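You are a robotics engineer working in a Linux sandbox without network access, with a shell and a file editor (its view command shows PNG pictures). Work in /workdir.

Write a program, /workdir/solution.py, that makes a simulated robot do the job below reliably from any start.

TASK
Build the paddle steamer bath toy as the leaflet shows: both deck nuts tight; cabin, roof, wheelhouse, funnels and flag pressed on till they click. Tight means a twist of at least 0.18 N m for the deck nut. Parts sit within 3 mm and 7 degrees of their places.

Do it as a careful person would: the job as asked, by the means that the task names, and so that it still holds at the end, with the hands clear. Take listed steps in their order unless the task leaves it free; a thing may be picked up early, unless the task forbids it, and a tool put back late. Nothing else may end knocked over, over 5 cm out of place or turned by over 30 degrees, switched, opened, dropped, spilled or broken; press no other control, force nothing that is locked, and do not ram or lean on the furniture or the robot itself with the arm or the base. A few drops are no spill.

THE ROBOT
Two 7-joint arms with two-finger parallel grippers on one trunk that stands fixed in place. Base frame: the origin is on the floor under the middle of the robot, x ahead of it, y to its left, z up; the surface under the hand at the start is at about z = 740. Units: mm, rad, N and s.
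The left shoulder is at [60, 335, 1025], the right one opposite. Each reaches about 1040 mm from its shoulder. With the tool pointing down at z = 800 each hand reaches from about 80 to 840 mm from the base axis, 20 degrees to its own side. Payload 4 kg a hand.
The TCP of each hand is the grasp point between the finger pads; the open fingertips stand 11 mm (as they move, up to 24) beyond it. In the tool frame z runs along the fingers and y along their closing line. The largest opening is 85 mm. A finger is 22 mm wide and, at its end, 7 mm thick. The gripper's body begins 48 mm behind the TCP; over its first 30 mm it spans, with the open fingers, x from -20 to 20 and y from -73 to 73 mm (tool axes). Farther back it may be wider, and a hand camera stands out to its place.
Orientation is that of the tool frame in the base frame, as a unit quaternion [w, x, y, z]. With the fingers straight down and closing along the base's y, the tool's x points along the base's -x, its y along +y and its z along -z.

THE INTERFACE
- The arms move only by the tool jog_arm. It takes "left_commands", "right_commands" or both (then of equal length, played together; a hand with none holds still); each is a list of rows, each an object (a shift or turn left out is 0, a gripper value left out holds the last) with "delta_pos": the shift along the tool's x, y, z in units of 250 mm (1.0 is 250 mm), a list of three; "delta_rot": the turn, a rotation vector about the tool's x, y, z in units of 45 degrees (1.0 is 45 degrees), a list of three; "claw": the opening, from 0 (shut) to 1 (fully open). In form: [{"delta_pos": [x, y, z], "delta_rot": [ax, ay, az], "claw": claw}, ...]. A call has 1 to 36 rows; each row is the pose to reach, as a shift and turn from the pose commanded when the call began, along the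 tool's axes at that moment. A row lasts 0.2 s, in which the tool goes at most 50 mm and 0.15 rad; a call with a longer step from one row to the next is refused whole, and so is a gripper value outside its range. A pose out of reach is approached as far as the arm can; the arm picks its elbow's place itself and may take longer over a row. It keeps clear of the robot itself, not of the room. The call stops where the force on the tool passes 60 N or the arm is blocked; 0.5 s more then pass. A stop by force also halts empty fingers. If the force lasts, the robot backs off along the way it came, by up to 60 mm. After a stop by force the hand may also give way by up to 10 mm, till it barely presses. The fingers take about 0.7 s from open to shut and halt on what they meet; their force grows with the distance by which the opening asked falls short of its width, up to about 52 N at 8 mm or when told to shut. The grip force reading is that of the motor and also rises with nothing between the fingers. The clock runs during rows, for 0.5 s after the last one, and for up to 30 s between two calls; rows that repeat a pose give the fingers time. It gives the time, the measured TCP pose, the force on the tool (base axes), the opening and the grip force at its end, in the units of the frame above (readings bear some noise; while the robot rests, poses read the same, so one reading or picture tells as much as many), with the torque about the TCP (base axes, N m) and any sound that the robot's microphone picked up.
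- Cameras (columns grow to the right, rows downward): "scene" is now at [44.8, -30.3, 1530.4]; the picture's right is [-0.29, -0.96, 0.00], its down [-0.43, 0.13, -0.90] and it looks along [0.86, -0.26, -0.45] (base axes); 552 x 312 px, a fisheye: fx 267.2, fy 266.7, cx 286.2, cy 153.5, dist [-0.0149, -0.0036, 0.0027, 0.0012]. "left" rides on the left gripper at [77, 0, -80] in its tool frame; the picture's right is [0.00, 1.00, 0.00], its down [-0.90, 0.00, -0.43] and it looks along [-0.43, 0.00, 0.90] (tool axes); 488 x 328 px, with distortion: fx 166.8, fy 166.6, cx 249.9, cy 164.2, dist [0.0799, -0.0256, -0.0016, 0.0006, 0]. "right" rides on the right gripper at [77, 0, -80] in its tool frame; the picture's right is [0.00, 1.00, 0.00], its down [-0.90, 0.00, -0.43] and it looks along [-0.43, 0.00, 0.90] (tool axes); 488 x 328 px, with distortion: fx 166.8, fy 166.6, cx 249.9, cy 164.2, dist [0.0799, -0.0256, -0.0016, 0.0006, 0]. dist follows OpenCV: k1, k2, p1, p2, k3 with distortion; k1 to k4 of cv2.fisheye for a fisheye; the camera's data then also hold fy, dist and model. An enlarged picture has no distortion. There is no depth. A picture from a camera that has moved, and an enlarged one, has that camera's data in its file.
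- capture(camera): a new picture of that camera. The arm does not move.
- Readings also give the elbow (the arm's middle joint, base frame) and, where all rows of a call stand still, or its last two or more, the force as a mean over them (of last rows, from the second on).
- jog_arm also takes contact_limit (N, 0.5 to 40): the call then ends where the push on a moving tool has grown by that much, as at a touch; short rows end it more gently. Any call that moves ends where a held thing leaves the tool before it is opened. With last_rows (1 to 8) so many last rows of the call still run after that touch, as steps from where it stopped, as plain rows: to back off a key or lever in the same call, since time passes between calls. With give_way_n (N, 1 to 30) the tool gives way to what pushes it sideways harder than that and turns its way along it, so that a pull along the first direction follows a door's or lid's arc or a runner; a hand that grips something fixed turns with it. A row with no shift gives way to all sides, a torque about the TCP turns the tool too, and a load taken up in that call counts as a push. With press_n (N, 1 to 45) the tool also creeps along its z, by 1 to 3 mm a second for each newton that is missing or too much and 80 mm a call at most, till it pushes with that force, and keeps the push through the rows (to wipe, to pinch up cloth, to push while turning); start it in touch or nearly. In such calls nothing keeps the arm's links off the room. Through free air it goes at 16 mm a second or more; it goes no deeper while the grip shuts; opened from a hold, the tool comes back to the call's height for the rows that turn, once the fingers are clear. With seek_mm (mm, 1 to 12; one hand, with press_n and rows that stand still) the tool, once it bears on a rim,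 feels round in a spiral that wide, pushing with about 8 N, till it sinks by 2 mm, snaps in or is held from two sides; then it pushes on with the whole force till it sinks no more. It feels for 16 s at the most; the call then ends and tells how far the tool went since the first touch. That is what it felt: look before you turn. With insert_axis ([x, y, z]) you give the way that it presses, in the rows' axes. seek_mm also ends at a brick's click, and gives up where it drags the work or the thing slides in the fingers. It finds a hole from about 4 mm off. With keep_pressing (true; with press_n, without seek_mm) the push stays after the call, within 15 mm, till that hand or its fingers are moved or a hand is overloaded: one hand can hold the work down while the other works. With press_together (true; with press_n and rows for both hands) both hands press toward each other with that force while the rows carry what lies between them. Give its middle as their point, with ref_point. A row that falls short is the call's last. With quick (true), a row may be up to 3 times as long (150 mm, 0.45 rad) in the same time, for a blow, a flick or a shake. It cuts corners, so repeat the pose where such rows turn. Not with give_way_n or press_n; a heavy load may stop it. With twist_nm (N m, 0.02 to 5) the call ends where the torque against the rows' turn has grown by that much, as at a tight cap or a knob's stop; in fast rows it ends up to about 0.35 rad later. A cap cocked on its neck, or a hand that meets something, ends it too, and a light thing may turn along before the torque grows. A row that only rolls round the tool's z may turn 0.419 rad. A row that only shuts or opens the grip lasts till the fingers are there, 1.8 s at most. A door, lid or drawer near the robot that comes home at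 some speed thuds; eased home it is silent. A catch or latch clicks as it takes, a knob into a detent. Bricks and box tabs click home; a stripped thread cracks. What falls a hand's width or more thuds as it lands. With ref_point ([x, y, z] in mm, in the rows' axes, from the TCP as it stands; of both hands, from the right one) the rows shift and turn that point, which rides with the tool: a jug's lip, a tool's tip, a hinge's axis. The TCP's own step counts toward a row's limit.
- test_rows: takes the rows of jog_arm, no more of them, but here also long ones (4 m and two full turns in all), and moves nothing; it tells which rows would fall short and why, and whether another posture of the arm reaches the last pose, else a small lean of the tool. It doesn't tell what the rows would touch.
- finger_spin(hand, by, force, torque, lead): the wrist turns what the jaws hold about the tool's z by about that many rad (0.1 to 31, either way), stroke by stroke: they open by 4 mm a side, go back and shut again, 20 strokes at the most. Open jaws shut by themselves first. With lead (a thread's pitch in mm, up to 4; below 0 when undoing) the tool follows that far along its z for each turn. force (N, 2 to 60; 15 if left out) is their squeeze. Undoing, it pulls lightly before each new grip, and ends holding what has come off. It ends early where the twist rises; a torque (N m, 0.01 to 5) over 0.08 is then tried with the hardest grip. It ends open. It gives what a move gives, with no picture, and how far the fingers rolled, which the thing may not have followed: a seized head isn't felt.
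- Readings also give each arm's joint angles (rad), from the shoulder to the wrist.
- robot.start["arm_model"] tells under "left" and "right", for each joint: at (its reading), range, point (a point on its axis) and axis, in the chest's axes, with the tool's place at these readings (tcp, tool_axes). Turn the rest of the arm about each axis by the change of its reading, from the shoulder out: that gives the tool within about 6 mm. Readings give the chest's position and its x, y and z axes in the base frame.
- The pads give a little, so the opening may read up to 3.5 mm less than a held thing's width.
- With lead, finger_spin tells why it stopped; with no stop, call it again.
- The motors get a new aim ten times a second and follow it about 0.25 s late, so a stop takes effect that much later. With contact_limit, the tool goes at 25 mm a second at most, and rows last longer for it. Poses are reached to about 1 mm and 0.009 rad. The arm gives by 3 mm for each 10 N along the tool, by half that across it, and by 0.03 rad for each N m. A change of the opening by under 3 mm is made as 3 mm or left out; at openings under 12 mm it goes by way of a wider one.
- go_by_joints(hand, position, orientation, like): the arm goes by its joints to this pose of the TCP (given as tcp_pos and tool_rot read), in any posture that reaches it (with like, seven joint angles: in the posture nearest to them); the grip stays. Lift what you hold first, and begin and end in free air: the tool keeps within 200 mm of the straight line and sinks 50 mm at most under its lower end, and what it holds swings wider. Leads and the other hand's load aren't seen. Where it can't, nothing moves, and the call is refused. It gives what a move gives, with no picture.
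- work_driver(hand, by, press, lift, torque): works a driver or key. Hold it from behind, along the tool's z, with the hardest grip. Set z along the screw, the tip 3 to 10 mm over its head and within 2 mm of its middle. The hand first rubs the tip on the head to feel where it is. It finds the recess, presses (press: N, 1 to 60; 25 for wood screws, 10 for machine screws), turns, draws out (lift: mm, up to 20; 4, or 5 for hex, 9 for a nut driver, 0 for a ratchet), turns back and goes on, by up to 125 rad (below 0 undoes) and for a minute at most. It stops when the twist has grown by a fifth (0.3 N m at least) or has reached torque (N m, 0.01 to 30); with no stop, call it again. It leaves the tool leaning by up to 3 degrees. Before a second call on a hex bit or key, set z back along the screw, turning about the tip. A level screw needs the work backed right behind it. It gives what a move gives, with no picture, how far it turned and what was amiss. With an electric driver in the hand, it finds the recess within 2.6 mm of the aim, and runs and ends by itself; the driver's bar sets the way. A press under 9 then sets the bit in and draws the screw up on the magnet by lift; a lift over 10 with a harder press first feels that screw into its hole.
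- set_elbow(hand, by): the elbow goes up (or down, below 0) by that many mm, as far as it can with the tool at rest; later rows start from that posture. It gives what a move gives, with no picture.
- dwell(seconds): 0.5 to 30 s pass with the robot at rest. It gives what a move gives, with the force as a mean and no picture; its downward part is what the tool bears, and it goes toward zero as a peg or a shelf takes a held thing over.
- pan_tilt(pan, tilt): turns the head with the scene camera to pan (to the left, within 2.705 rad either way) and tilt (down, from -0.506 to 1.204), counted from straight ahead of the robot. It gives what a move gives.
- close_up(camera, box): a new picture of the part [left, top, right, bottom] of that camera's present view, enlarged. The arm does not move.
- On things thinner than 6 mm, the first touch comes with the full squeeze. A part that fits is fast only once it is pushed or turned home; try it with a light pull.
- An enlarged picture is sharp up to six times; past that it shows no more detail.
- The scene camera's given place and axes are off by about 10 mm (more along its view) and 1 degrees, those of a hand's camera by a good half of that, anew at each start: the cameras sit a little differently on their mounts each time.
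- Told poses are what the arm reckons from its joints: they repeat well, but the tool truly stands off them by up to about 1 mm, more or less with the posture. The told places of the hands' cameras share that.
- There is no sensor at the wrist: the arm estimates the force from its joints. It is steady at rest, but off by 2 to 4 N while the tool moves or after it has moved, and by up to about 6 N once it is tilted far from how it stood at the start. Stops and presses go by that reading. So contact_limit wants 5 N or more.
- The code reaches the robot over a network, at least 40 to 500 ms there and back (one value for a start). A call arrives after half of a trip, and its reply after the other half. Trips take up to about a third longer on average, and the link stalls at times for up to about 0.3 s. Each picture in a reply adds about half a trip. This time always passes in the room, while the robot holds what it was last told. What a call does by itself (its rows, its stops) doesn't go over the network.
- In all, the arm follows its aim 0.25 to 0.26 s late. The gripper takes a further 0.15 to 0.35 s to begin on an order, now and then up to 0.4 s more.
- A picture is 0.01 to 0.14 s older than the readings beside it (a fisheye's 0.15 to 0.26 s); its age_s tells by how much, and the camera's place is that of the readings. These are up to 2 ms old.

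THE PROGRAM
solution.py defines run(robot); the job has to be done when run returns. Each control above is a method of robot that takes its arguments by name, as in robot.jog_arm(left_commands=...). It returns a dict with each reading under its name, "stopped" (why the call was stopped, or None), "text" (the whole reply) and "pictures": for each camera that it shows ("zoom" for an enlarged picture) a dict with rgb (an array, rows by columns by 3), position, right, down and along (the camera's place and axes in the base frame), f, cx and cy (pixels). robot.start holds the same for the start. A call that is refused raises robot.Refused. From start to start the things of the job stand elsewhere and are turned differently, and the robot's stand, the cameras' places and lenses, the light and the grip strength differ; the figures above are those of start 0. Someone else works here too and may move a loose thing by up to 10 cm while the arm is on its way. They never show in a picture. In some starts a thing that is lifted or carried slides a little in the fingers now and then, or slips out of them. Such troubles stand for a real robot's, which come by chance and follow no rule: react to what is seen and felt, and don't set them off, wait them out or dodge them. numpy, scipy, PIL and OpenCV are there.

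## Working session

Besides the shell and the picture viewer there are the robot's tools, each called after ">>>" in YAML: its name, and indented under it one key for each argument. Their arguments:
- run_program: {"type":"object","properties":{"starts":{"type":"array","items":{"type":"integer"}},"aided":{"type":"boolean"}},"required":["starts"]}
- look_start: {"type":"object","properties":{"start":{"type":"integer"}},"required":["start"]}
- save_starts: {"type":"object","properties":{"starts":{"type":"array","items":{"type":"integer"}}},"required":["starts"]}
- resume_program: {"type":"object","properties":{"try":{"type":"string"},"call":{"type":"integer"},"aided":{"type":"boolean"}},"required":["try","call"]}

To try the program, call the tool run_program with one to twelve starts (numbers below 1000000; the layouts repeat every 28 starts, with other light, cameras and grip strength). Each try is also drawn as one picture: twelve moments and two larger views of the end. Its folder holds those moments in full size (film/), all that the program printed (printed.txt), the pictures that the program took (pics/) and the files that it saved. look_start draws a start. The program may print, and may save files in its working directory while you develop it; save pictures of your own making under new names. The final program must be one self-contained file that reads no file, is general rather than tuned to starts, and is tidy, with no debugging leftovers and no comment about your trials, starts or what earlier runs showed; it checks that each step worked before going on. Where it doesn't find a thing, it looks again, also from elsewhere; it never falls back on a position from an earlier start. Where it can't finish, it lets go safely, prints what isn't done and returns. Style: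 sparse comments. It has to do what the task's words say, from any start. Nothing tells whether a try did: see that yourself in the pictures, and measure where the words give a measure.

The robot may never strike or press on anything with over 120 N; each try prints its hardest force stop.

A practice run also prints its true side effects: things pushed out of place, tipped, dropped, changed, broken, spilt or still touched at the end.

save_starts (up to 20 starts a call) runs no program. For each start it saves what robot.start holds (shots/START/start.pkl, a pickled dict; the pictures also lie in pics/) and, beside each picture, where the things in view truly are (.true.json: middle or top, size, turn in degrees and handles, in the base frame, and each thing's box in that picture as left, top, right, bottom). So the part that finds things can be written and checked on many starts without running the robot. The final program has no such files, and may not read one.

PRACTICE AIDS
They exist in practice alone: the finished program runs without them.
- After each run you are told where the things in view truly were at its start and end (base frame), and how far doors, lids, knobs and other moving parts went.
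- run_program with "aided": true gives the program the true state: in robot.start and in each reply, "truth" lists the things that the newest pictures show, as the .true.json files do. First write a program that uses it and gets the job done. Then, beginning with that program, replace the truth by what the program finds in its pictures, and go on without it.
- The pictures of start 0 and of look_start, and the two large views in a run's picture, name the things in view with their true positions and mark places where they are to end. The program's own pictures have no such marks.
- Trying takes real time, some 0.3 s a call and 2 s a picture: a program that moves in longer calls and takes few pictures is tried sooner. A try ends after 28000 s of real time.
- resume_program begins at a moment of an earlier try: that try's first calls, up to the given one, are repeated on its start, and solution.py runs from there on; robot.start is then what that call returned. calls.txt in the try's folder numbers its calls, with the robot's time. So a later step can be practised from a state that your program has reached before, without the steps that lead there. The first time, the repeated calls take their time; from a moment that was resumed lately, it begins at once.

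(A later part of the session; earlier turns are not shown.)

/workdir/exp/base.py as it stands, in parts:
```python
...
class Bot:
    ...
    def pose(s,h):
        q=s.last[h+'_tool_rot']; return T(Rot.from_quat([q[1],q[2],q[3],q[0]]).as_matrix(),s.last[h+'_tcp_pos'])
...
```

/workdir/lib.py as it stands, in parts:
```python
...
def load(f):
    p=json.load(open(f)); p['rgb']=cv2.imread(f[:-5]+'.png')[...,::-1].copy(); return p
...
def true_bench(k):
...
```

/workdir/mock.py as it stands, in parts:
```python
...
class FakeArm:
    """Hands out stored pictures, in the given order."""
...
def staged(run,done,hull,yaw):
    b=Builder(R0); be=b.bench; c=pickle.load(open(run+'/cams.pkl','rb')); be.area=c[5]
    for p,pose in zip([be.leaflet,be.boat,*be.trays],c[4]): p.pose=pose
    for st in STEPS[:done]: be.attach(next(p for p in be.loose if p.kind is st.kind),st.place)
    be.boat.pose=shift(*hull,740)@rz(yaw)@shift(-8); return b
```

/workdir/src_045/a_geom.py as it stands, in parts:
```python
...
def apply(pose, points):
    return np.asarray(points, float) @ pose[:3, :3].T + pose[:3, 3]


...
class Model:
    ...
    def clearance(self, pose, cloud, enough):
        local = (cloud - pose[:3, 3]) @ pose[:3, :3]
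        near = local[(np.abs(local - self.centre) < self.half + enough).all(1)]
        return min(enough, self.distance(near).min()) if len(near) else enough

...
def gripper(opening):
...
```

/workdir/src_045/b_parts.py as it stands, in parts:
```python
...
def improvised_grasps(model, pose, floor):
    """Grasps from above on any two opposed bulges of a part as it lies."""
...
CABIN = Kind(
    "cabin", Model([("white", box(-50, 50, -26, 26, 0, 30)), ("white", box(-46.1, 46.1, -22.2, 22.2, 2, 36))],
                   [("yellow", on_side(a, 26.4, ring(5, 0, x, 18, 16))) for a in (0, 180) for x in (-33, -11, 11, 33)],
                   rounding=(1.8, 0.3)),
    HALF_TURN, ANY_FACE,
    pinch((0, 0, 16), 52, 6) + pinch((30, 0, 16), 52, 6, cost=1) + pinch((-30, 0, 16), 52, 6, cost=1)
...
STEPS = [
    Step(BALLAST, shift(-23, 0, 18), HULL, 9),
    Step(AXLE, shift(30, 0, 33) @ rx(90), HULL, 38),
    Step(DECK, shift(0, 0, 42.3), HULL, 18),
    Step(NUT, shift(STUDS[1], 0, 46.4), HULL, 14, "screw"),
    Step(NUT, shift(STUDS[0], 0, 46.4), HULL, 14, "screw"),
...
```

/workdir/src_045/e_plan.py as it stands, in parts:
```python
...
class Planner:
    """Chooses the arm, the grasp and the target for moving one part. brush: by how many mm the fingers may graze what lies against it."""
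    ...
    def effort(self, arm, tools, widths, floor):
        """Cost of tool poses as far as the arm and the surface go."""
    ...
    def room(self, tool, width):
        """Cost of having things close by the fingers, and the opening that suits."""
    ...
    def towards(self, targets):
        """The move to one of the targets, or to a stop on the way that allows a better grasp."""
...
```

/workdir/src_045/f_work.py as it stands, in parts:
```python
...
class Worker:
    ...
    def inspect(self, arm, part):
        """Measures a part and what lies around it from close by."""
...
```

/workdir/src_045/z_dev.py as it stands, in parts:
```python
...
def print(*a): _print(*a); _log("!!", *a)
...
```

View /workdir/pics/m.png

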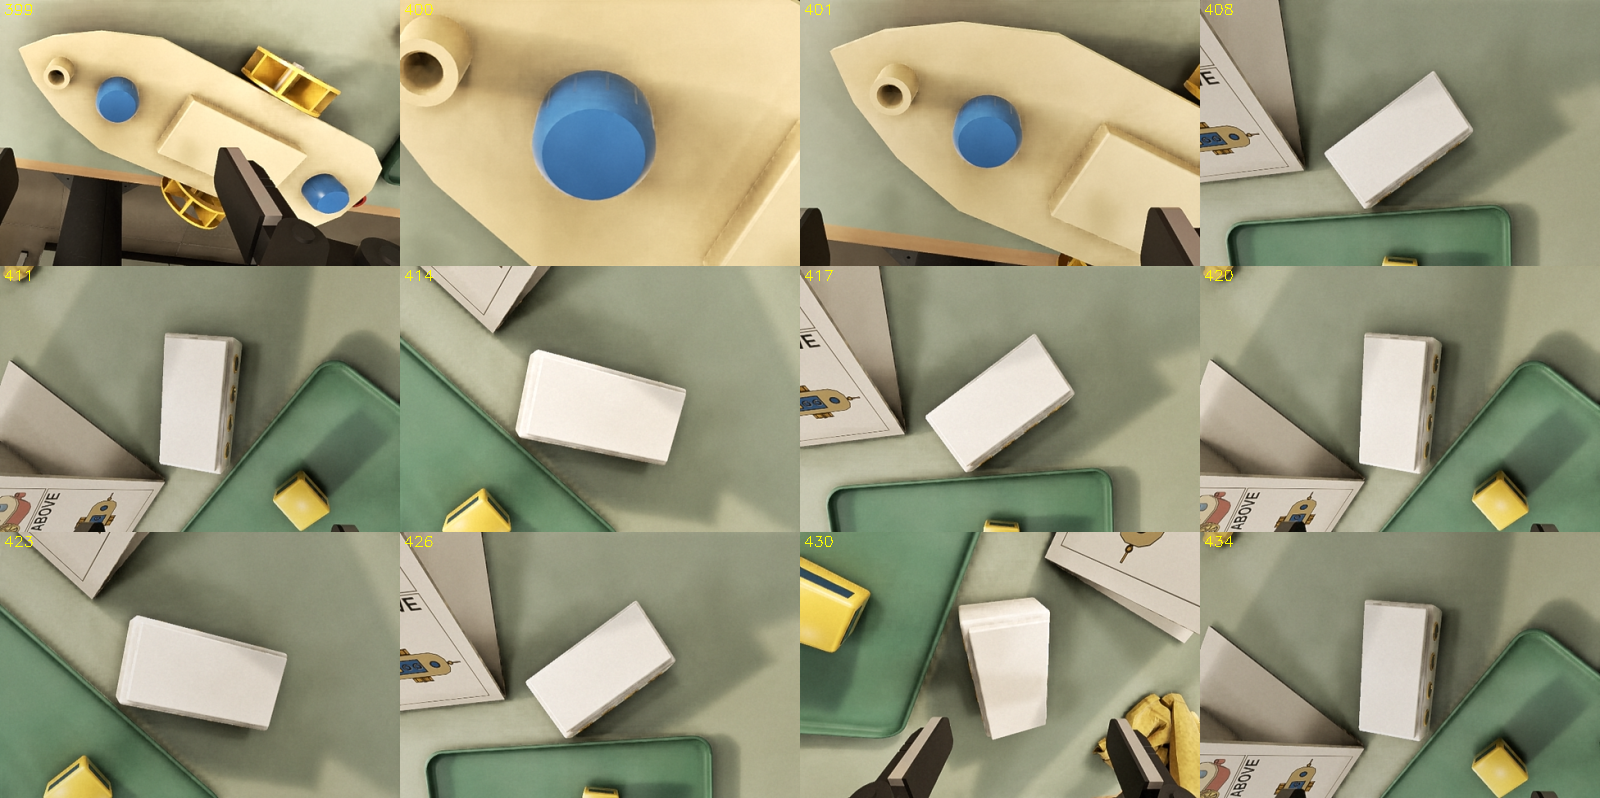

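```bash
cd /workdir && sed -n 1,239p src/d_robot.py
```

```text
# ---------------------------------------------------------------- the robot

HAND_CAMERA = shift(77, 0, -80) @ ry(-25.6) @ rz(90)
UPPER_ARM, FOREARM, HAND = 420.8, 314.4, 309.5
JOINT_LIMITS = np.array([3.054, 2.199, 3.054, 2.53, 3.054, 2.042, 3.054])
WIDE_OPEN = 85


class Setback(Exception):
    """Something didn't work out. Looking again and retrying may help."""


class Link:
    """The robot, its latest readings, and the catches it has heard take."""

    def __init__(self, robot):
        self.robot, self.state = robot, dict(robot.start)
        self.clicked, self.catches = False, 0

    def __call__(self, control, **arguments):
        try:
            reply = getattr(self.robot, control)(**arguments)
        except self.robot.Refused as refusal:
            raise Setback(f"{control} was refused: {refusal}") from refusal
        self.state.update(reply)
        sounds = "".join(re.findall("heard:.*", reply["text"]))
        clicks = len(re.findall("snap|click", sounds))
        self.clicked |= clicks > 0
        self.catches += clicks - sounds.count("pop")
        return reply


class Camera:
    def __init__(self, link, name):
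        self.link, self.name, self.lens = link, name, link.state["pictures"][name]
        self.mount, self.gains = np.eye(4), np.ones(3)

    def picture(self, middle, half):
        size = np.array(self.lens["rgb"].shape[1::-1])
        middle = np.clip(middle, half + 0.5, size - half - 0.5)
        return self.link("close_up", camera=self.name, box=np.r_[middle - half, middle + half].tolist())["pictures"]["zoom"]

    def view(self, picture):
        return View(picture, self.mount, self.gains)

    def balance(self, view, points, tint):
        """Sets the colour gains from points that mostly have that tint, and lifts a dim picture."""
        colours = sample(view.rgb, view.project(points)[None])[0][view.shows(points)]
        if len(colours) > 20:
            seen = np.median(colours / (colours.mean(1, keepdims=True) + 1e-3), 0)
            self.gains = self.gains * tint / np.clip(seen, 0.8, 1.25) * np.clip(125 / np.median(colours), 1, 2)


def spins(axis, angles):
    i, j = (axis + 1) % 3, (axis + 2) % 3
    matrices = np.zeros((*angles.shape, 3, 3))
    matrices[..., axis, axis] = 1
    matrices[..., i, i] = matrices[..., j, j] = np.cos(angles)
    matrices[..., j, i], matrices[..., i, j] = np.sin(angles), -np.sin(angles)
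    return matrices


class Arm:
    def __init__(self, link, name):
        self.link, self.name, self.side = link, name, 1 if name == "left" else -1
        self.shoulder = np.array([60, 330 * self.side, 1025])
        self.parking = shift(290, 590 * self.side, 960) @ rz(30 * self.side) @ rx(180)
        self.camera, self.bracket = Camera(link, name), HAND_CAMERA
        self.part = self.hold = self.way_back = self.other = None
        self.steadying = False

    def read(self, name):
        return np.array(self.link.state[f"{self.name}_{name}"], float)

    @property
    def tool(self):
        return twist(np.r_[self.read("tcp_pos"), Rotation.from_quat(np.roll(self.read("tool_rot"), -1)).as_rotvec()])

    @property
    def opening(self):
        return float(self.read("opening"))

    @property
    def shape(self):
        return gripper(int(np.clip(self.opening, 0, WIDE_OPEN)))

    def postures(self, tools):
        """For each tool pose: how awkward it is (inf when out of reach), and the best joint angles."""
        wrist = tools[:, :3, 3] - HAND * tools[:, :3, 2] - self.shoulder
        span = np.clip(norm(wrist, axis=1, keepdims=True), 200, 734)
        ahead = unit(wrist)
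        up = unit([0, 0, 1] - ahead * ahead[:, 2:])
        along = (UPPER_ARM ** 2 - FOREARM ** 2 + span ** 2) / (2 * span)
        swivel = np.radians(np.arange(-20, 71, 15))[:, None, None]
        elbow = ahead * along + np.sqrt(UPPER_ARM ** 2 - along ** 2) * (
            up * np.cos(swivel) + np.cross(up, ahead) * self.side * np.sin(swivel))
        q1, q2 = np.arctan2(elbow[..., 1], elbow[..., 0]), np.arccos(elbow[..., 2] / UPPER_ARM)
        frame = spins(2, q1) @ spins(1, q2)
        forearm = ((ahead * span - elbow)[..., None, :] @ frame)[..., 0, :]
        q3, q4 = np.arctan2(forearm[..., 1], forearm[..., 0]), np.arccos(forearm[..., 2] / FOREARM)
        rest = np.swapaxes(frame @ spins(2, q3) @ spins(1, q4), -1, -2) @ (tools[:, :3, :3] * [-1, -1, 1])
        q5, q6 = np.arctan2(rest[..., 1, 2], rest[..., 0, 2]), np.arccos(np.clip(rest[..., 2, 2], -1, 1))
        q7 = np.arctan2(rest[..., 2, 1], -rest[..., 2, 0])
        joints = np.stack([-self.side * q1, q2, self.side * q3, q4, self.side * q5, q6, self.side * q7], -1)
        room = JOINT_LIMITS - np.abs(joints)
        cost = (0.7 * (swivel[..., 0] - 0.2) ** 2 + 5 * np.sum(np.maximum(0.6 - room, 0) ** 2, -1) + 0.1 * q5 ** 2
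                + 1.5 * ramp(q4, 0.6, 0.2) ** 2 + 1.5 * ramp(q6, 0.5, 0.1))
        cost[(room.min(-1) < 0.12) | (q4 < 0.2)] = np.inf
        return cost.min(0), joints[cost.argmin(0), np.arange(len(tools))]

    def within_reach(self, tool):
        wrist = tool[:3, 3] - HAND * tool[:3, 2] - self.shoulder
        excess = max(0, norm(wrist[:2]) - np.sqrt(max(731.7 ** 2 - wrist[2] ** 2, 0)))
        return shift(*-excess * unit(wrist[:2])) @ tool

    def drawn_back(self, tool):
        """Pointing down with much the same spin, high up and at an easy distance."""
        facing = heading(tool[:3, 3] - HAND * tool[:3, 2] - self.shoulder)
        return shift(*self.shoulder) @ rz(facing) @ shift(450) @ rz(np.clip(self._chart(tool)[6] - facing, -150, 150)) @ rx(180)

    def _chart(self, tool):
        """Place, lean and spin. The spin jumps only where the last joint can't pass."""
        swing = unit(np.cross([0, 0, -1], tool[:3, 2])) * np.radians(180 - lean(tool))
        facing = heading(tool[:3, 3] - HAND * tool[:3, 2] - self.shoulder)
        spin = heading(twist(np.r_[0, 0, 0, -swing])[:3, :3] @ tool[:3, 0])
        return np.r_[tool[:3, 3], swing, facing + wrap(spin - facing)]

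    def spin_to(self, tool):
        return self._chart(tool)[6] - self._chart(self.tool)[6]

    def path(self, *stops, pace=45.0):
        """Rows through the stops, easing into and out of each."""
        poses = []
        for start, end in zip(stops, stops[1:]):
            a, b = self._chart(start), self._chart(end)
            if alike(start, end, 120, 12):
                b[6] = a[6] + wrap(b[6] - a[6])
            count = int(1.6 * max(norm(b[:3] - a[:3]) / pace, (norm(b[3:6] - a[3:6]) + np.radians(abs(b[6] - a[6]))) / 0.148)) + 1
            for share in (1 - np.cos(np.arange(1, count + 1) * np.pi / count)) / 2:
                c = a + (b - a) * share
                poses.append(twist(c) @ rz(c[6]) @ rx(180))
        return poses

    def _rows(self, origin, poses, opening=None):
        claw = {} if opening is None else {"claw": float(np.clip(opening / WIDE_OPEN, 0, 1))}
        changes = [untwist(inv(origin) @ pose) for pose in poses]
        for before, change in zip(changes, changes[1:]):
            if norm((change - before)[3:]) > np.pi:
                change[3:] -= 2 * np.pi * unit(change[3:])
        return {f"{self.name}_commands": [
            {"delta_pos": (c[:3] / 250).tolist(), "delta_rot": (c[3:] * 4 / np.pi).tolist(), **claw} for c in changes]}

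    def can_follow(self, poses):
        poses = poses[::-(1 + len(poses) // 36)][::-1]
        return "fall short" not in self.link("test_rows", **self._rows(self.tool, poses))["text"]

    def jog(self, poses, opening=None, **options):
        """Moves through the poses and tells why it stopped early, if it did."""
        origin = self.tool
        for i in range(0, len(poses), 36):
            stopped = self.link("jog_arm", **self._rows(origin, poses[i:i + 36], opening), **options)["stopped"]
            if stopped:
                return stopped
            origin = poses[i:i + 36][-1]
        return None

    def glide(self, *stops, pace=45.0):
        stopped = self.jog(self.path(self.tool, *stops, pace=pace) + [stops[-1]] * 2)
        if stopped or norm(self.read("wrist_force")) > 13:
            raise Setback(f"the {self.name} arm {stopped or 'has met something'}")

    def rise(self, by):
        self.ease_off()
        self.glide(shift(z=by) @ self.tool, pace=20)

    def feel(self, way, force):
        """Moves along way till it meets that much force, and tells how far it got."""
        start, count = self.tool, int(min(norm(way) / 2.5, 33)) + 1
        self.jog([shift(*np.multiply(way, min(i, count) / count)) @ start for i in range(1, count + 2)], contact_limit=force)
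        return (self.tool - start)[:3, 3] @ unit(np.array(way, float))

    def _pressing_way(self):
        """Down, and a little towards the shoulder, since the arm gives outwards under load."""
        return unit(np.r_[0.2 * unit((self.shoulder - self.tool[:3, 3])[:2]), -1])

    def press(self, force, **options):
        way = [0, 0, -1] if "seek_mm" in options else self._pressing_way()
        self.jog([self.tool] * 10, press_n=force, insert_axis=(way @ self.tool[:3, :3]).tolist(), **options)

    def deepen(self, force):
        """Changes the push by about that much."""
        self.jog([shift(*0.65 * force * share * self._pressing_way()) @ self.tool for share in (0.3, 0.7, 1, 1)])

    def ease_off(self):
        for _ in range(3):
            if self.read("wrist_force")[2] > 7:
                self.deepen(-self.read("wrist_force")[2])

    def grip(self, opening):
        self.jog([self.tool] * 2, opening)
        return self.opening

    def wind_back(self):
        """Rolls the wrist to where it has half a turn ahead of it."""
        self.jog([self.tool @ rz(a) for a in np.linspace(0, -90 - self.side * np.degrees(self.read("joint angles")[6]), 13)])

    def swing_to(self, tool, detours=2):
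        try:
            self.link("go_by_joints", hand=self.name, position=tool[:3, 3].tolist(), like=self.postures(tool[None])[1][0].tolist(),
                      orientation=np.roll(Rotation.from_matrix(tool[:3, :3]).as_quat(), 1).tolist())
        except Setback:
            if not detours:
                raise
            way = self.path(self.tool, tool)
            for stop in (self.within_reach(shift(z=50) @ way[len(way) // 2]), tool):
                self.swing_to(stop, detours - 1)

    def measure_bracket(self, views):
        """Finds the camera's told place on the hand. Spun views tell it apart from the small offset in the tool's readings."""
        axes = np.vstack([np.c_[view.tool[:3, :3], np.eye(3, 2)] for view in views])
        gaps = np.concatenate([(view.tool - view.reading)[:3, 3] - [0, 0, 0.5] for view in views])
        self.bracket = shift(*np.linalg.lstsq(axes, gaps, rcond=None)[0][:3]) @ self.bracket

    def look(self, points, margin=8.0):
        """A view that frames the points."""
        lens = self.camera.lens
        local = apply(inv(self.tool @ self.bracket @ self.camera.mount), points)
        local = np.vstack([local + [s * margin, s * margin, 0] for s in (1, -1)])
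        flat = np.clip(local[:, :2] / np.maximum(local[:, 2:], 1), [-1.35, -0.95], [1.35, 0.95])
        matrix = np.array([[lens["f"], 0, lens["cx"]], [0, lens["fy"], lens["cy"]], [0, 0, 1]])
        pixels = cv2.projectPoints(level(flat, 1), np.zeros(3), np.zeros(3), matrix, np.array(lens["dist"], float))[0][:, 0]
        size = np.array(lens["rgb"].shape[1::-1])
        half = size / 2 * np.clip(np.max(np.ptp(pixels, axis=0) / size), 1 / 6, 0.99)
        view = self.camera.view(self.camera.picture((pixels.min(0) + pixels.max(0)) / 2, half))
        view.tool, view.reading = view.told @ inv(self.bracket), self.tool
        view.blockers = [(self.shape, view.tool), (self.other.shape, self.other.tool)]
        return view
```

```bash
cd /workdir && sed -n 1,237p src/b_parts.py
```

```text
# ---------------------------------------------------------------- the kit (x runs from bow to stern)

def inset(outline, by):
    ahead = unit(np.roll(outline, -1, 0) - outline)[:, ::-1] * [-1, 1]
    behind = np.roll(ahead, 1, 0)
    return outline + (ahead + behind) * by / (1 + np.sum(ahead * behind, 1, keepdims=True))


def walls(bottom, top, height, thickness):
    ribs = np.stack([level(bottom, 0), level(inset(bottom, thickness), 0),
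                     level(top, height), level(inset(top, thickness), height)], 1)
    return [np.vstack(pair) for pair in zip(ribs, np.roll(ribs, -1, 0))]


def on_side(azimuth, distance, loop):
    return apply(rz(azimuth) @ shift(0, -distance) @ rx(90), loop)


HALF_PLAN = np.array([(-125, 16), (-100, 32), (-65, 45), (110, 45), (130, 35), (140, 16)], float)
PLAN = np.vstack([[(-140, 0)], HALF_PLAN * [1, -1], HALF_PLAN[::-1]])
STUDS, MAST_X = (-72, 102), -112


def hull_model():
    keel = PLAN * [0.83, 0.86]
    red = [np.vstack([level(keel, 0), level(keel + (PLAN - keel) / 7, 6)]), rod(7.4, 24, 40, 149)]
    for wall in walls(keel, PLAN, 42, 4.1):
        if np.ptp(wall[:, 0]) < 100:
            red.append(wall)
            continue
        fore, aft = wall[wall[:, 0] < 0], wall[wall[:, 0] > 0]
        notch = [fore * [0, 1, 1] + [x, 0, 0] for x in (25.5, 34.5)]
        sill = [np.vstack([rib[:2], rib[:2] + (rib[2:] - rib[:2]) * 29 / 42]) for rib in notch]
        red += [np.vstack([fore, notch[0]]), np.vstack([aft, notch[1]]), np.vstack(sill)]
    for s in (1, -1):
        red += [box(-56.5, 10.5, 18.4 * s, 21.5 * s, 1, 14), box(-23 + 30.4 * s, -23 + 33.5 * s, -21.5, 21.5, 1, 14)]
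    red += [rod(6.1, 1, 42, x) for x in STUDS]
    studs = [("white", lathe([(4.1, 42), (4.1, 57.5), (3, 60)], x)) for x in STUDS]
    return Model([("red", p) for p in red] + studs, [("red", ring(4.65, 40, 149))], 3)


def tray(name, colour, fixtures):
    turns = np.radians([90 * corner + step for corner in range(4) for step in (1, 30, 60, 89)])
    circle = np.c_[np.cos(turns), np.sin(turns)]
    outline = np.sign(circle) * [127, 102] + 18 * circle
    model = Model([(colour, np.vstack([level(inset(outline, 2), 0), level(outline, 11)]))], spacing=5)
    model.sharp[:] = False
    rim = [(colour, p) for p in walls(outline, outline, 11, 4)]
    return Kind(name, model, yaws=30, obstacle=Model(rim + [(None, p) for p in fixtures], spacing=3))


def pinch(centre, width, depth, frames=(np.eye(4),), cost=0.0, final=True, tilts=range(0, 360, 10)):
    """Grasps across the y of each frame, at each tilt, with the fingertips depth beyond centre.

    Only a final grasp may put the part in its place.
    """
    back = shift(0, 0, depth - tip(width))
    return [Grasp(shift(*centre) @ frame @ ry(tilt) @ rx(180) @ rz(flip) @ back, width, cost, final)
            for frame in frames for tilt in tilts for flip in (0, 180)]


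def improvised_grasps(model, pose, floor):
    """Grasps from above on any two opposed bulges of a part as it lies."""
    points = apply(pose, np.vstack([model.cloud, model.points]))
    grasps = []
    for spin, roll in itertools.product(range(0, 180, 10), (0, -8, 8)):
        frame = shift(*apply(pose, model.centre)[:2], floor) @ rz(heading(pose[:3, np.argmin(np.abs(pose[2, :3]))]) + spin) @ rx(roll)
        local = apply(inv(frame), points)
        for aside, height in itertools.product(range(-28, 29, 4), (0.3, 3, 5.5, 8, 12)):
            beyond = np.maximum(np.abs(local[:, 0] - aside) - 10, height + 1 - local[:, 2])
            between, nearby = local[beyond < 0], local[beyond < 2.5, 1]
            if len(between) < 10:
                continue
            low, high = between[:, 1].min(), between[:, 1].max()
            one, other = (between[np.abs(between[:, 1] - side) < 0.5, ::2] for side in (low, high))
            skew = max(norm(one[:, None] - other, axis=2).min() / (high - low + 1), (low - nearby.min()) / 3, (nearby.max() - high) / 3)
            if 7 < high - low < 72 and skew < 0.25:
                width = round(high - low)
                tool = inv(pose) @ frame @ shift(aside, (low + high) / 2, height + tip(width)) @ rx(180)
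                cost = 1.5 + 8 * skew + abs(aside) / 20 + 2 * ramp(between[:, 2].max() - height, 8, 2)
                grasps += [Grasp(tool @ flip, width, cost, False) for flip in HALF_TURN]
    return grasps


class Kind:
    """A sort of thing. turns leave it unchanged. Each of downs may point down when it rests, each of leans when it is propped up."""

    def __init__(self, name, model, turns=(np.eye(4),), downs=((0, 0, -1),), grasps=(), yaws=180, obstacle=None, leans=()):
        self.name, self.model, self.turns, self.grasps, self.yaws = name, model, np.array(turns), grasps, yaws
        self.obstacle = obstacle or model
        self.paint = model.solids[0][0]
        self.rests, self.leans = [self._lying(down) for down in downs], [self._lying(down) for down in leans]

    def _lying(self, down):
        rest = twist(np.r_[0, 0, 0, Rotation.align_vectors([[0, 0, -1]], [down])[0].as_rotvec()])
        return shift(*-apply(rest, self.model.centre)[:2], -apply(rest, self.model.corners)[:, 2].min()) @ rest

    def resting_poses(self, step, rests):
        """Each of the rests at the origin, spun in steps of that many degrees."""
        poses = []
        for rest in rests:
            folds = np.sum((rest @ self.turns @ inv(rest))[:, 2, 2] > 0.999)
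            span = 360 / folds if folds < 8 else step
            poses += [rz(yaw) @ rest for yaw in np.arange(0, span - 1e-6, step) if abs(wrap(yaw)) <= self.yaws]
        return poses

    def stance(self, pose):
        """0 for the usual way to rest, 1 for another, 2 for propped up."""
        likeness = [np.max((rest @ self.turns)[:, 2, :3] @ pose[2, :3]) for rest in self.rests + self.leans]
        return int(np.digitize(np.argmax(likeness), [1, len(self.rests)]))

    def steady(self, rest):
        corners = apply(rest, self.model.corners)
        return np.ptp(corners[corners[:, 2] < 0.6, :2], axis=0).max() > 0.45 * corners[:, 2].max()

    def settled(self, pose, floor):
        """The resting pose closest to pose."""
        ups = np.vstack([(rest @ self.turns)[:, 2, :3] for rest in self.rests]) @ pose[:3, :3].T
        up, centre = ups[np.argmax(ups[:, 2])], apply(pose, self.model.centre)
        pose = twist(np.r_[centre, unit(np.cross(up, [0, 0, 1])) * np.arccos(min(up[2], 1))]) @ shift(*-centre) @ pose
        return shift(z=floor - apply(pose, self.model.corners)[:, 2].min()) @ pose

    def matched(self, pose, other):
        """Like nearest, but a round part is spun to match exactly."""
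        pose = self.nearest(pose, other)
        return pose @ rz(heading((inv(pose) @ other)[:3, 0])) if len(self.turns) >= len(ROUND) else pose

    def nearest(self, pose, other):
        """Of the poses that look like pose, the one turned least from other."""
        poses = pose @ self.turns
        return poses[np.argmax(np.sum(poses[:, :3, :3] * other[:3, :3], (1, 2)))]


Grasp = collections.namedtuple("Grasp", "tool width cost final")
TRAY_FLOOR = 4
ROUND = [rz(a) for a in range(0, 360, 15)]
ACROSS = ROUND[:12]
HALF_TURN = [rz(0), rz(180)]
END_OR_SIDE = [(0, 0, -1), (1, 0, 0), (0, 0, 1)]
VANE_UP = [-rz(a)[:3, 0] for a in range(-80, 81, 20)]
ANY_FACE = [(0, 0, -1), (0, 1, 0), (1, 0, 0), (0, 0, 1)]

MAST_HOLDER = (40, -88)
GREEN_TRAY = tray("green tray", "tray", [
    rod(7, 1, 18, *MAST_HOLDER), rod(7, 1, 40, -98, -86), rod(3, 1, 18, -45, -30), rod(4, 1, 11, -108, -34)])
GREY_TRAY = tray("grey tray", "grey", [box(x - 10, x + 10, y - 2, y + 2, 1, 10) for x in (-12, 102) for y in (-77, -43)])
LEAFLET = Kind("leaflet", Model([("white", apply(ry(30), box(0, 3, -210, 210, 3, 95)))], spacing=6), yaws=30, obstacle=Model(
    [(None, np.vstack([box(2, 195, -217, 217, 0, 1), box(155, 195, -217, 217, 264, 265)]))], spacing=6))

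HULL = Kind("hull", hull_model(), grasps=[
    g for s in (1, -1) for g in pinch((6, 41.5 * s, 32), 4, 10, [rx(-8.5 * s)])])
BALLAST = Kind(
    "ballast block", Model([("grey", box(-30, 30, -18, 18, -13, 13))], rounding=0.8),
    HALF_TURN + [rx(180), ry(180)], ANY_FACE[:3],
    pinch((0, 0, 0), 36, 2) + pinch((0, 0, 0), 26, 2, [rx(90)], 1, False))
AXLE = Kind(
    "paddle wheel axle", Model([("yellow", rod(28.7, 46.8, 67)), ("yellow", rod(28.7, -67, -46.8)),
                                ("white", rod(4.1, -69, 69)), ("white", rod(8.1, -24, 24))]),
    ROUND + [turn @ rx(180) for turn in ROUND], [(1, 0, 0), (0, 0, -1)], pinch((0, 0, 0), 16, 10, ACROSS))
DECK = Kind(
    "deck", Model([("cream", np.vstack([level(inset(PLAN, -0.45), z) for z in (3.5, 4)])), ("cream", box(-31, 61.4, -22.2, 22.2, 3.6, 16)),
                   ("cream", rod(7.6, 3.6, 20, MAST_X)), (None, np.vstack([level(PLAN, z) for z in (0, 3.2)]))],
                  [("cream", ring(4.4, 4, x)) for x in STUDS] + [("cream", ring(4.3, 20, MAST_X))], 3, (0, 0.8, 0, 0)),
    grasps=pinch((15, 0, 10), 45, 4.5) + pinch((-15, 0, 10), 45, 4.5, cost=1))
NUT = Kind(
    "deck nut", Model([("blue", lathe([(13.45, 0), (13.45, 12), (11, 16.4)]))], [("blue", ring(4.5, 0)[::-1])], 1.5),
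    ROUND, END_OR_SIDE, pinch((0, 0, 7), 27, 3, ACROSS) + pinch((0, 0, 10), 27, 2.3, ACROSS, 2))
CABIN = Kind(
    "cabin", Model([("white", box(-50, 50, -26, 26, 0, 30)), ("white", box(-46.1, 46.1, -22.2, 22.2, 2, 36))],
                   [("yellow", on_side(a, 26.4, ring(5, 0, x, 18, 16))) for a in (0, 180) for x in (-33, -11, 11, 33)],
                   rounding=(1.8, 0.3)),
    HALF_TURN, ANY_FACE,
    pinch((0, 0, 16), 52, 6) + pinch((30, 0, 16), 52, 6, cost=1) + pinch((-30, 0, 16), 52, 6, cost=1)
    + pinch((0, 0, 16.3), 57.7, 3.6, [rx(20), rx(-20)], 3, False))
ROOF = Kind(
    "cabin roof", Model([("blue", box(-50, 50, -26, 26, 0, 11)), ("blue", box(-43.6, -22.4, -12.5, 12.5, 2, 19))]
                        + [("blue", lathe([(8, 2), (8, 19.5), (7, 21)], x)) for x in (2, 34)], rounding=(1.5, 1, 0, 0)),
    downs=[(0, 0, -1), (0, 0, 1)],
    grasps=pinch((0, 0, 6), 52, 4.5) + pinch((25, 0, 6), 52, 4.5, cost=1) + pinch((-25, 0, 6), 52, 4.5, cost=1)
    + pinch((0, 0, 6), 52, 2.6, cost=5, tilts=(-10, 10)) + pinch((0, 0, 6), 52, 0.8, cost=6, tilts=(-20, 20))
    + pinch((2, 0, 16), 16, 3.5, ACROSS[::3], 2))
WHEELHOUSE = Kind(
    "wheelhouse", Model([("yellow", box(-14, 14, -16, 16, 0, 26))],
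                        [("yellow", on_side(a + b, d, level([(-w, 13), (w, 13), (w, 22), (-w, 22)], 0.2)))
                         for a, d, w in ((0, 16, 10), (90, 14, 12)) for b in (0, 180)], 1.5, 2),
    HALF_TURN, ANY_FACE,
    pinch((0, 0, 13), 32, 6) + pinch((0, 0, 13), 28, 6, [rz(90)]) + pinch((0, 0, 13), 26, 6, [rx(90)], 1, False)
    + pinch((0, 0, 13), 39, 6, [rz(15), rz(-15)], 3, False) + pinch((0, 0, 13), 36, 6, [rz(75), rz(105)], 3, False))
FUNNEL = Kind(
    "funnel", Model([("red", rod(11.4, 0, 34.8)), ("dark", rod(12.05, 34.8, 44))],
                    [("dark", ring(8.4, 44)), ("red", ring(8.4, 0)[::-1])], 1.5),
    ROUND, END_OR_SIDE,
    pinch((0, 0, 22), 23, 7, ACROSS) + pinch((0, 0, 33), 24, 7, ACROSS, 0.5) + pinch((0, 0, 22), 23, 3.5, ACROSS, 2))
MAST = Kind(
    "mast", Model([("white", rod(6.2, 15, 60.2)), ("white", lathe([(4.1, 60.2), (4.1, 81.6), (3.4, 82.6)])),
                   ("white", lathe([(3.1, 82.6), (3.1, 97), (2.4, 98)])), ("white", lathe([(3.3, 0), (4.1, 1), (4.1, 15)]))], spacing=1.5),
    ROUND, END_OR_SIDE[:2], pinch((0, 0, 48), 12, 5, ACROSS))
BASKET = Kind(
    "lookout basket", Model([("red", lathe([(10, 0), (12, 2.2), (12.15, 14)]))], [("red", ring(10.1, 14)), ("red", ring(4.5, 0)[::-1])], 1.5),
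    ROUND, END_OR_SIDE, pinch((0, 0, 7), 24, 4.5, ACROSS) + pinch((0, 0, 10.5), 24, 3, ACROSS, 0.7))
FLAG = Kind(
    "flag", Model([("green", lathe([(6.15, 0), (6.15, 19.1), (4.15, 22)])),
                   ("green", np.array([(x, y, z) for y in (1, -1) for x, z in ((5, 4), (5, 20), (26, 12))], float))],
                  [("green", ring(3.4, 0)[::-1])], 1.2),
    downs=[(0, 0, -1), (0.2, 0.98, 0), (0.2, -0.98, 0)], leans=VANE_UP,
    grasps=pinch((0, 0, 12), 12, 6) + [
        g for s in (1, -1) for g in pinch((0, 0, 12), 12, 1.4, [rz(90 - 23 * s), rz(90 - 27 * s)], 1, tilts=[-90 * s])])
RUDDER = Kind(
    "rudder", Model([("yellow", lathe([(7.25, 0), (7.25, 14.1), (4.9, 16.1)])), ("yellow", lathe([(2.9, -18), (4.05, -16.7), (4.05, 1)])),
                     ("yellow", box(9.6, 29.9, -1.8, 1.8, -33.8, 2)), ("yellow", box(4, 16, -1.8, 1.8, 0.5, 7))], (), 1.5, (0, 0, 0.9, 0.4)),
    downs=[(0, 0, -1), (0.18, 0.98, 0), (0.18, -0.98, 0)], leans=VANE_UP,
    grasps=pinch((1, 0, 12), 14, 2.5) + [
        g for s in (1, -1) for g in pinch((0, 0, 19.3), 14, 5, [rz(90 - 10.2 * s)], 1, tilts=[-90 * s, -80 * s])])
SPOT = Kind("spot to press on", Model([("white", box(-1, 1, -1, 1, -3, -1))]), grasps=[
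    Grasp(turn @ ry(tilt) @ shift(-9 * bool(tilt)) @ rx(180) @ flip @ shift(z=-tip(0)), 0, 0, True)
    for turn in ROUND for tilt in range(0, 41, 10) for flip in HALF_TURN])

# entry: how far above its place a part first meets its host. askew: how else it may be set on, to be righted afterwards.
Step = collections.namedtuple("Step", "kind place host entry fastening askew", defaults=(None, ()))
STEPS = [
    Step(BALLAST, shift(-23, 0, 18), HULL, 9),
    Step(AXLE, shift(30, 0, 33) @ rx(90), HULL, 38),
    Step(DECK, shift(0, 0, 42.3), HULL, 18),
    Step(NUT, shift(STUDS[1], 0, 46.4), HULL, 14, "screw"),
    Step(NUT, shift(STUDS[0], 0, 46.4), HULL, 14, "screw"),
    Step(CABIN, shift(15, 0, 46.7), DECK, 12, "click"),
    Step(ROOF, shift(15, 0, 77.1), CABIN, 6, "click"),
    Step(WHEELHOUSE, shift(-18, 0, 88.2), ROOF, 8, "click"),
    Step(FUNNEL, shift(17, 0, 88.2), ROOF, 10, "click"),
    Step(FUNNEL, shift(49, 0, 88.2), ROOF, 10, "click"),
    Step(MAST, shift(MAST_X, 0, 47.3), DECK, 15),
    Step(BASKET, shift(MAST_X, 0, 107.4), MAST, 38),
    Step(FLAG, shift(MAST_X, 0, 129.3), MAST, 15.4, "click", ROUND[1:]),
    Step(RUDDER, shift(149, 0, 40), HULL, 18, None, [shift(z=8) @ rz(a) for a in range(-105, 106, 15)]),
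]
```

```bash
cd /workdir && cat > t_475.py <<'E'
import lib; from mock import *
lib.note=talk
run=glob.glob('/workdir/runs/*start475')[-1]
b=staged(run,5,(582,-60),-107); be=b.bench
t=true_bench(27).bench
for p in be.loose:
    q=[x for x in t.loose if x.kind is p.kind and x.pose is not None]
    if q: p.pose=q[0].pose; t.loose.remove(q[0])
cab=next(p for p in be.loose if p.kind is CABIN)
print('true cabin',fmt(cab.pose),'leaflet',fmt(be.leaflet.pose),fmt(t.leaflet.pose),'tray',fmt(be.trays[0].pose),fmt(t.trays[0].pose))
step=STEPS[5]
def plan():
    seat=be.boat.pose@step.place
    for mm in (0,1.5,3,10):
        P=Planner(be,b.arms,cab,brush=mm); m=P.towards([(seat,0)])
        picks=cab.pose@P.tools
        eff=P.effort(b.arms[1],picks,P.widths,740)
        ok=np.isfinite(eff)
        print('  brush',mm,'reachable',ok.sum(),'enclosing',sum(P.encloses(g) for g in np.where(ok)[0]),'room',sum(np.isfinite(P.room(picks[g],P.widths[g])[0]) for g in np.where(ok)[0]), None if not m else (round(m.cost,1),m.final,fmt(cab.pose@m.grasp.tool),m.opening))
        if m: return
plan()
arm=FakeArm(run,1,[408,411,414,417,420,423,426,430,434])
for i in range(9):
    b.inspect(arm,cab); print(i,fmt(cab.pose)); plan()
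pickle.dump([(p.kind.name,p.pose) for p in [be.leaflet,be.boat,*be.trays,*be.loose]],open('/tmp/b475.pkl','wb'))
E
time python3 t_475.py
```

```text
true cabin <882.0 -391.0 740.0 h -58 0 0> leaflet <863.3 -103.5 739.8 h 2 1 83> <865.0 -40.0 740.0 h 0 0 0> tray <685.6 -361.7 739.5 h 0 0 -69> <685.0 -360.0 740.0 h 0 0 0>
  brush 0 reachable 12 enclosing 8 room 0 None
  brush 1.5 reachable 12 enclosing 8 room 0 None
  brush 3 reachable 12 enclosing 8 room 0 None
  brush 10 reachable 12 enclosing 8 room 0 None
  spot cabin 0.66 1.00 <882.3 -391.9 740.2 h 121 0 10>
  refine cabin 0.67 <882.4 -391.9 740.1 h -58 0 -41> 0.62 <882.2 -392.0 740.3 h -59 3 29>
0 <882.4 -391.9 740.1 h -58 0 -41>
  brush 0 reachable 10 enclosing 6 room 0 None
  brush 1.5 reachable 10 enclosing 6 room 0 None
  brush 3 reachable 10 enclosing 6 room 0 None
  brush 10 reachable 10 enclosing 6 room 0 None
  spot cabin 0.74 1.00 <882.9 -391.7 740.2 h -59 0 159>
  refine cabin 0.75 <882.8 -391.7 740.1 h -59 0 175> 0.74 <882.9 -391.8 740.3 h -59 0 153>
1 <882.8 -391.7 740.1 h -59 0 175>
  brush 0 reachable 10 enclosing 6 room 0 None
  brush 1.5 reachable 10 enclosing 6 room 0 None
  brush 3 reachable 10 enclosing 6 room 0 None
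  brush 10 reachable 10 enclosing 6 room 0 None
  spot cabin 0.95 1.00 <882.2 -392.3 740.7 h 122 1 81>
  refine cabin 0.96 <882.3 -392.2 740.6 h -58 0 72> 0.96 <882.1 -392.2 741.1 h -58 1 84>
2 <882.3 -392.2 740.6 h -58 0 72>
  brush 0 reachable 10 enclosing 6 room 0 None
  brush 1.5 reachable 10 enclosing 6 room 0 None
  brush 3 reachable 10 enclosing 6 room 0 None
  brush 10 reachable 10 enclosing 6 room 0 None
  spot cabin 0.63 1.00 <882.1 -391.9 740.2 h 121 0 4>
  refine cabin 0.70 <882.2 -391.9 740.0 h -59 0 -13> 0.60 <881.5 -391.3 741.1 h -59 3 -16>
3 <882.2 -391.9 740.0 h -59 0 -13>
  brush 0 reachable 10 enclosing 6 room 0 None
  brush 1.5 reachable 10 enclosing 6 room 0 None
  brush 3 reachable 10 enclosing 6 room 0 None
  brush 10 reachable 10 enclosing 6 room 0 None
  spot cabin 0.74 1.00 <882.7 -391.5 740.2 h -59 0 163>
  refine cabin 0.74 <882.6 -391.5 740.1 h -59 0 -178> 0.74 <882.7 -391.6 740.3 h -59 1 155>
4 <882.6 -391.5 740.1 h -59 0 -178>
  brush 0 reachable 10 enclosing 6 room 0 None
  brush 1.5 reachable 10 enclosing 6 room 0 None
  brush 3 reachable 10 enclosing 6 room 0 None
  brush 10 reachable 10 enclosing 6 room 0 None
  spot cabin 0.95 1.00 <882.1 -392.3 740.6 h -58 1 78>
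  refine cabin 0.95 <882.3 -392.2 740.5 h -58 0 69> 0.95 <882.0 -392.2 741.0 h -58 1 81>
5 <882.3 -392.2 740.5 h -58 0 69>
  brush 0 reachable 10 enclosing 6 room 0 None
  brush 1.5 reachable 10 enclosing 6 room 0 None
  brush 3 reachable 10 enclosing 6 room 0 None
  brush 10 reachable 10 enclosing 6 room 0 None
  spot cabin 0.88 1.00 <881.9 -392.1 773.3 h -58 178 148>
  refine cabin 0.88 <881.6 -391.9 773.5 h 121 180 166> 0.89 <882.2 -391.9 771.0 h 122 179 153>
6 <881.6 -391.9 773.5 h 121 180 166>
  brush 0 reachable 12 enclosing 6 room 2 (np.float64(13.0), False, '<875.7 -392.3 771.6 h 118 158 4>', np.float64(66.7))
  spot cabin 0.86 1.00 <882.3 -392.2 740.1 h 122 1 -58>
  refine cabin 0.85 <882.5 -392.4 739.9 h -59 0 -65> 0.86 <882.3 -392.2 740.2 h -58 1 -55>
7 <882.5 -392.4 739.9 h -59 0 -65>
  brush 0 reachable 10 enclosing 6 room 0 None
  brush 1.5 reachable 10 enclosing 6 room 0 None
  brush 3 reachable 10 enclosing 6 room 0 None
  brush 10 reachable 10 enclosing 6 room 0 None
  spot cabin 0.74 1.00 <882.7 -391.7 740.0 h -59 0 159>
  refine cabin 0.74 <882.6 -391.6 740.0 h -59 0 167> 0.74 <882.6 -391.8 740.3 h -59 0 148>
8 <882.6 -391.6 740.0 h -59 0 167>
  brush 0 reachable 10 enclosing 6 room 0 None
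  brush 1.5 reachable 10 enclosing 6 room 0 None
  brush 3 reachable 10 enclosing 6 room 0 None
  brush 10 reachable 10 enclosing 6 room 0 None
real	0m31.655s
user	0m31.463s
sys	0m0.181s
```

```bash
cd /workdir && cat > t_475b.py <<'E'
import lib; from mock import *
run=glob.glob('/workdir/runs/*start475')[-1]
b=staged(run,5,(582,-60),-107); be=b.bench
for p,(n,pose) in zip([be.leaflet,be.boat,*be.trays,*be.loose],pickle.load(open('/tmp/b475.pkl','rb'))): p.pose=pose
cab=next(p for p in be.loose if p.kind is CABIN); arm=b.arms[1]
more=improvised_grasps(CABIN.model,cab.pose,740)
P=Planner(be,b.arms,cab,more_grasps=more)
picks=cab.pose@P.tools; eff=P.effort(arm,picks,P.widths,740)
print(len(more),'improvised')
for g in np.where(np.isfinite(eff))[0]:
    w=P.widths[g]
    cl={p.kind.name:round(gripper(w+1).clearance(picks[g],apply(p.pose,p.kind.obstacle.cloud),20),1) for p in [be.leaflet,*be.trays,*be.loose] if p.pose is not None and p is not cab}
    print(g,w,P.finals[g],'eff %.1f'%eff[g],P.encloses(g),fmt(picks[g]),{k:v for k,v in cl.items() if v<20})
E
python3 t_475b.py; grep -n "def gripper" -A28 src/a_geom.py; grep -n "def clearance" -A16 src/a_geom.py; grep -n "def distance" -A10 src/a_geom.py; ls -d runs/*start{167,307,419,27,55,83,111,139,195,223,251,279,335,363,391,447} 2>/dev/null
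```

```text
462 improvised
60 52.0 True eff 1.5 False <876.1 -381.0 763.2 h -59 120 -59> {'leaflet': np.float64(-9.3), 'green tray': np.float64(1.8), 'wheelhouse': np.float64(4.2)}
62 52.0 True eff 1.3 False <876.8 -382.2 765.3 h -59 130 -59> {'leaflet': np.float64(-8.0), 'green tray': np.float64(8.6), 'wheelhouse': np.float64(11.6)}
64 52.0 True eff 1.5 True <877.7 -383.7 767.1 h -59 140 -59> {'leaflet': np.float64(-5.4), 'green tray': np.float64(10.3), 'wheelhouse': np.float64(17.1)}
65 52.0 True eff 2.4 True <877.7 -383.7 767.1 h 121 140 -59> {'leaflet': np.float64(-5.4), 'green tray': np.float64(10.3), 'wheelhouse': np.float64(17.1)}
132 52.0 True eff 1.6 False <891.7 -406.6 763.2 h -59 120 -59> {'leaflet': np.float64(-8.6), 'green tray': np.float64(1.8), 'wheelhouse': np.float64(12.8)}
134 52.0 True eff 1.6 False <892.5 -407.8 765.3 h -59 130 -59> {'leaflet': np.float64(-4.1), 'green tray': np.float64(13.3)}
204 52.0 True eff 1.4 True <860.4 -355.4 763.2 h -59 120 -59> {'leaflet': np.float64(-6.8), 'green tray': np.float64(0.6), 'wheelhouse': np.float64(8.5)}
206 52.0 True eff 1.2 True <861.2 -356.6 765.3 h -59 130 -59> {'leaflet': np.float64(-6.1), 'green tray': np.float64(0.8), 'wheelhouse': np.float64(8.5)}
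208 52.0 True eff 1.0 True <862.1 -358.1 767.0 h -59 140 -59> {'leaflet': np.float64(-5.4), 'green tray': np.float64(1.5), 'wheelhouse': np.float64(8.5)}
209 52.0 True eff 2.0 True <862.1 -358.1 767.0 h 121 140 -59> {'leaflet': np.float64(-5.4), 'green tray': np.float64(1.5), 'wheelhouse': np.float64(8.5)}
217:def gripper(opening):
218-    y, z = opening / 2, tip(opening)
219-    finger = [box(-11, 11, y, y + 7, z - 37.5, z), box(-9, 9, y + 1, y + 13.5, z - 42, z - 6),
220-              box(-14, 14, y + 1, y + 32, z - 62, z - 42),
221-              np.vstack([box(-14, 14, y + 18, y + 32, z - 55, z - 43), box(-14, 14, 48 + y / 5, 64 + y / 5, -85, -62)]),
222-              np.vstack([box(-20, 20, y + 1, y + 15, z - 48, z - 36), box(-20, 20, 5, 22, -80, -70)])]
223-    body = [np.vstack([box(-20, 20, -25, 25, -80, -62), box(-24, 24, -44, 44, -100, -82)]), rod(40, -140, -93),
224-            rod(47, -350, -138), box(-58, -33, -22, 22, -122, -77), box(35, 102, -17, 17, -120, -82),
225-            box(35, 88, -48, 48, -168, -133)]
226-    return Model([(None, p) for p in finger + [p * [1, -1, 1] for p in finger] + body], spacing=12)
183:    def clearance(self, pose, cloud, enough):
184-        local = (cloud - pose[:3, 3]) @ pose[:3, :3]
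185-        near = local[(np.abs(local - self.centre) < self.half + enough).all(1)]
186-        return min(enough, self.distance(near).min()) if len(near) else enough
187-
188-    def hides(self, points, eye, grow=-0.03):
189-        if len(points) > 500:
190-            eye = np.broadcast_to(eye, points.shape)
191-            return np.concatenate([self.hides(points[i:i + 500], eye[i:i + 500], grow) for i in range(0, len(points), 500)])
192-        heights = points @ self.planes[:, :3].T + self.planes[:, 3] - grow
193-        rates = (eye - points) @ self.planes[:, :3].T + 1e-9
194-        t = -heights / rates
195-        enter = np.maximum.reduceat(np.where(rates < 0, t, 0), self.first, axis=1)
196-        leave = np.minimum.reduceat(np.where(rates > 0, t, 1), self.first, axis=1)
197-        return (np.maximum(enter, 0) < np.minimum(leave, 1)).any(1)
198-
199-    def edges_seen(self, eye, most=1500):
178:    def distance(self, points):
179-        """Lower bound of each point's distance from the model, below zero inside it."""
180-        heights = (batch @ self.planes[:, :3].T + self.planes[:, 3] for batch in np.array_split(points, 1 + len(points) // 500))
181-        return np.concatenate([np.maximum.reduceat(h, self.first, axis=1).min(1) for h in heights])
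182-
183-    def clearance(self, pose, cloud, enough):
184-        local = (cloud - pose[:3, 3]) @ pose[:3, :3]
185-        near = local[(np.abs(local - self.centre) < self.half + enough).all(1)]
186-        return min(enough, self.distance(near).min()) if len(near) else enough
187-
188-    def hides(self, points, eye, grow=-0.03):
runs/022_start111
runs/028_start167
runs/037_start307
runs/042_start419
```

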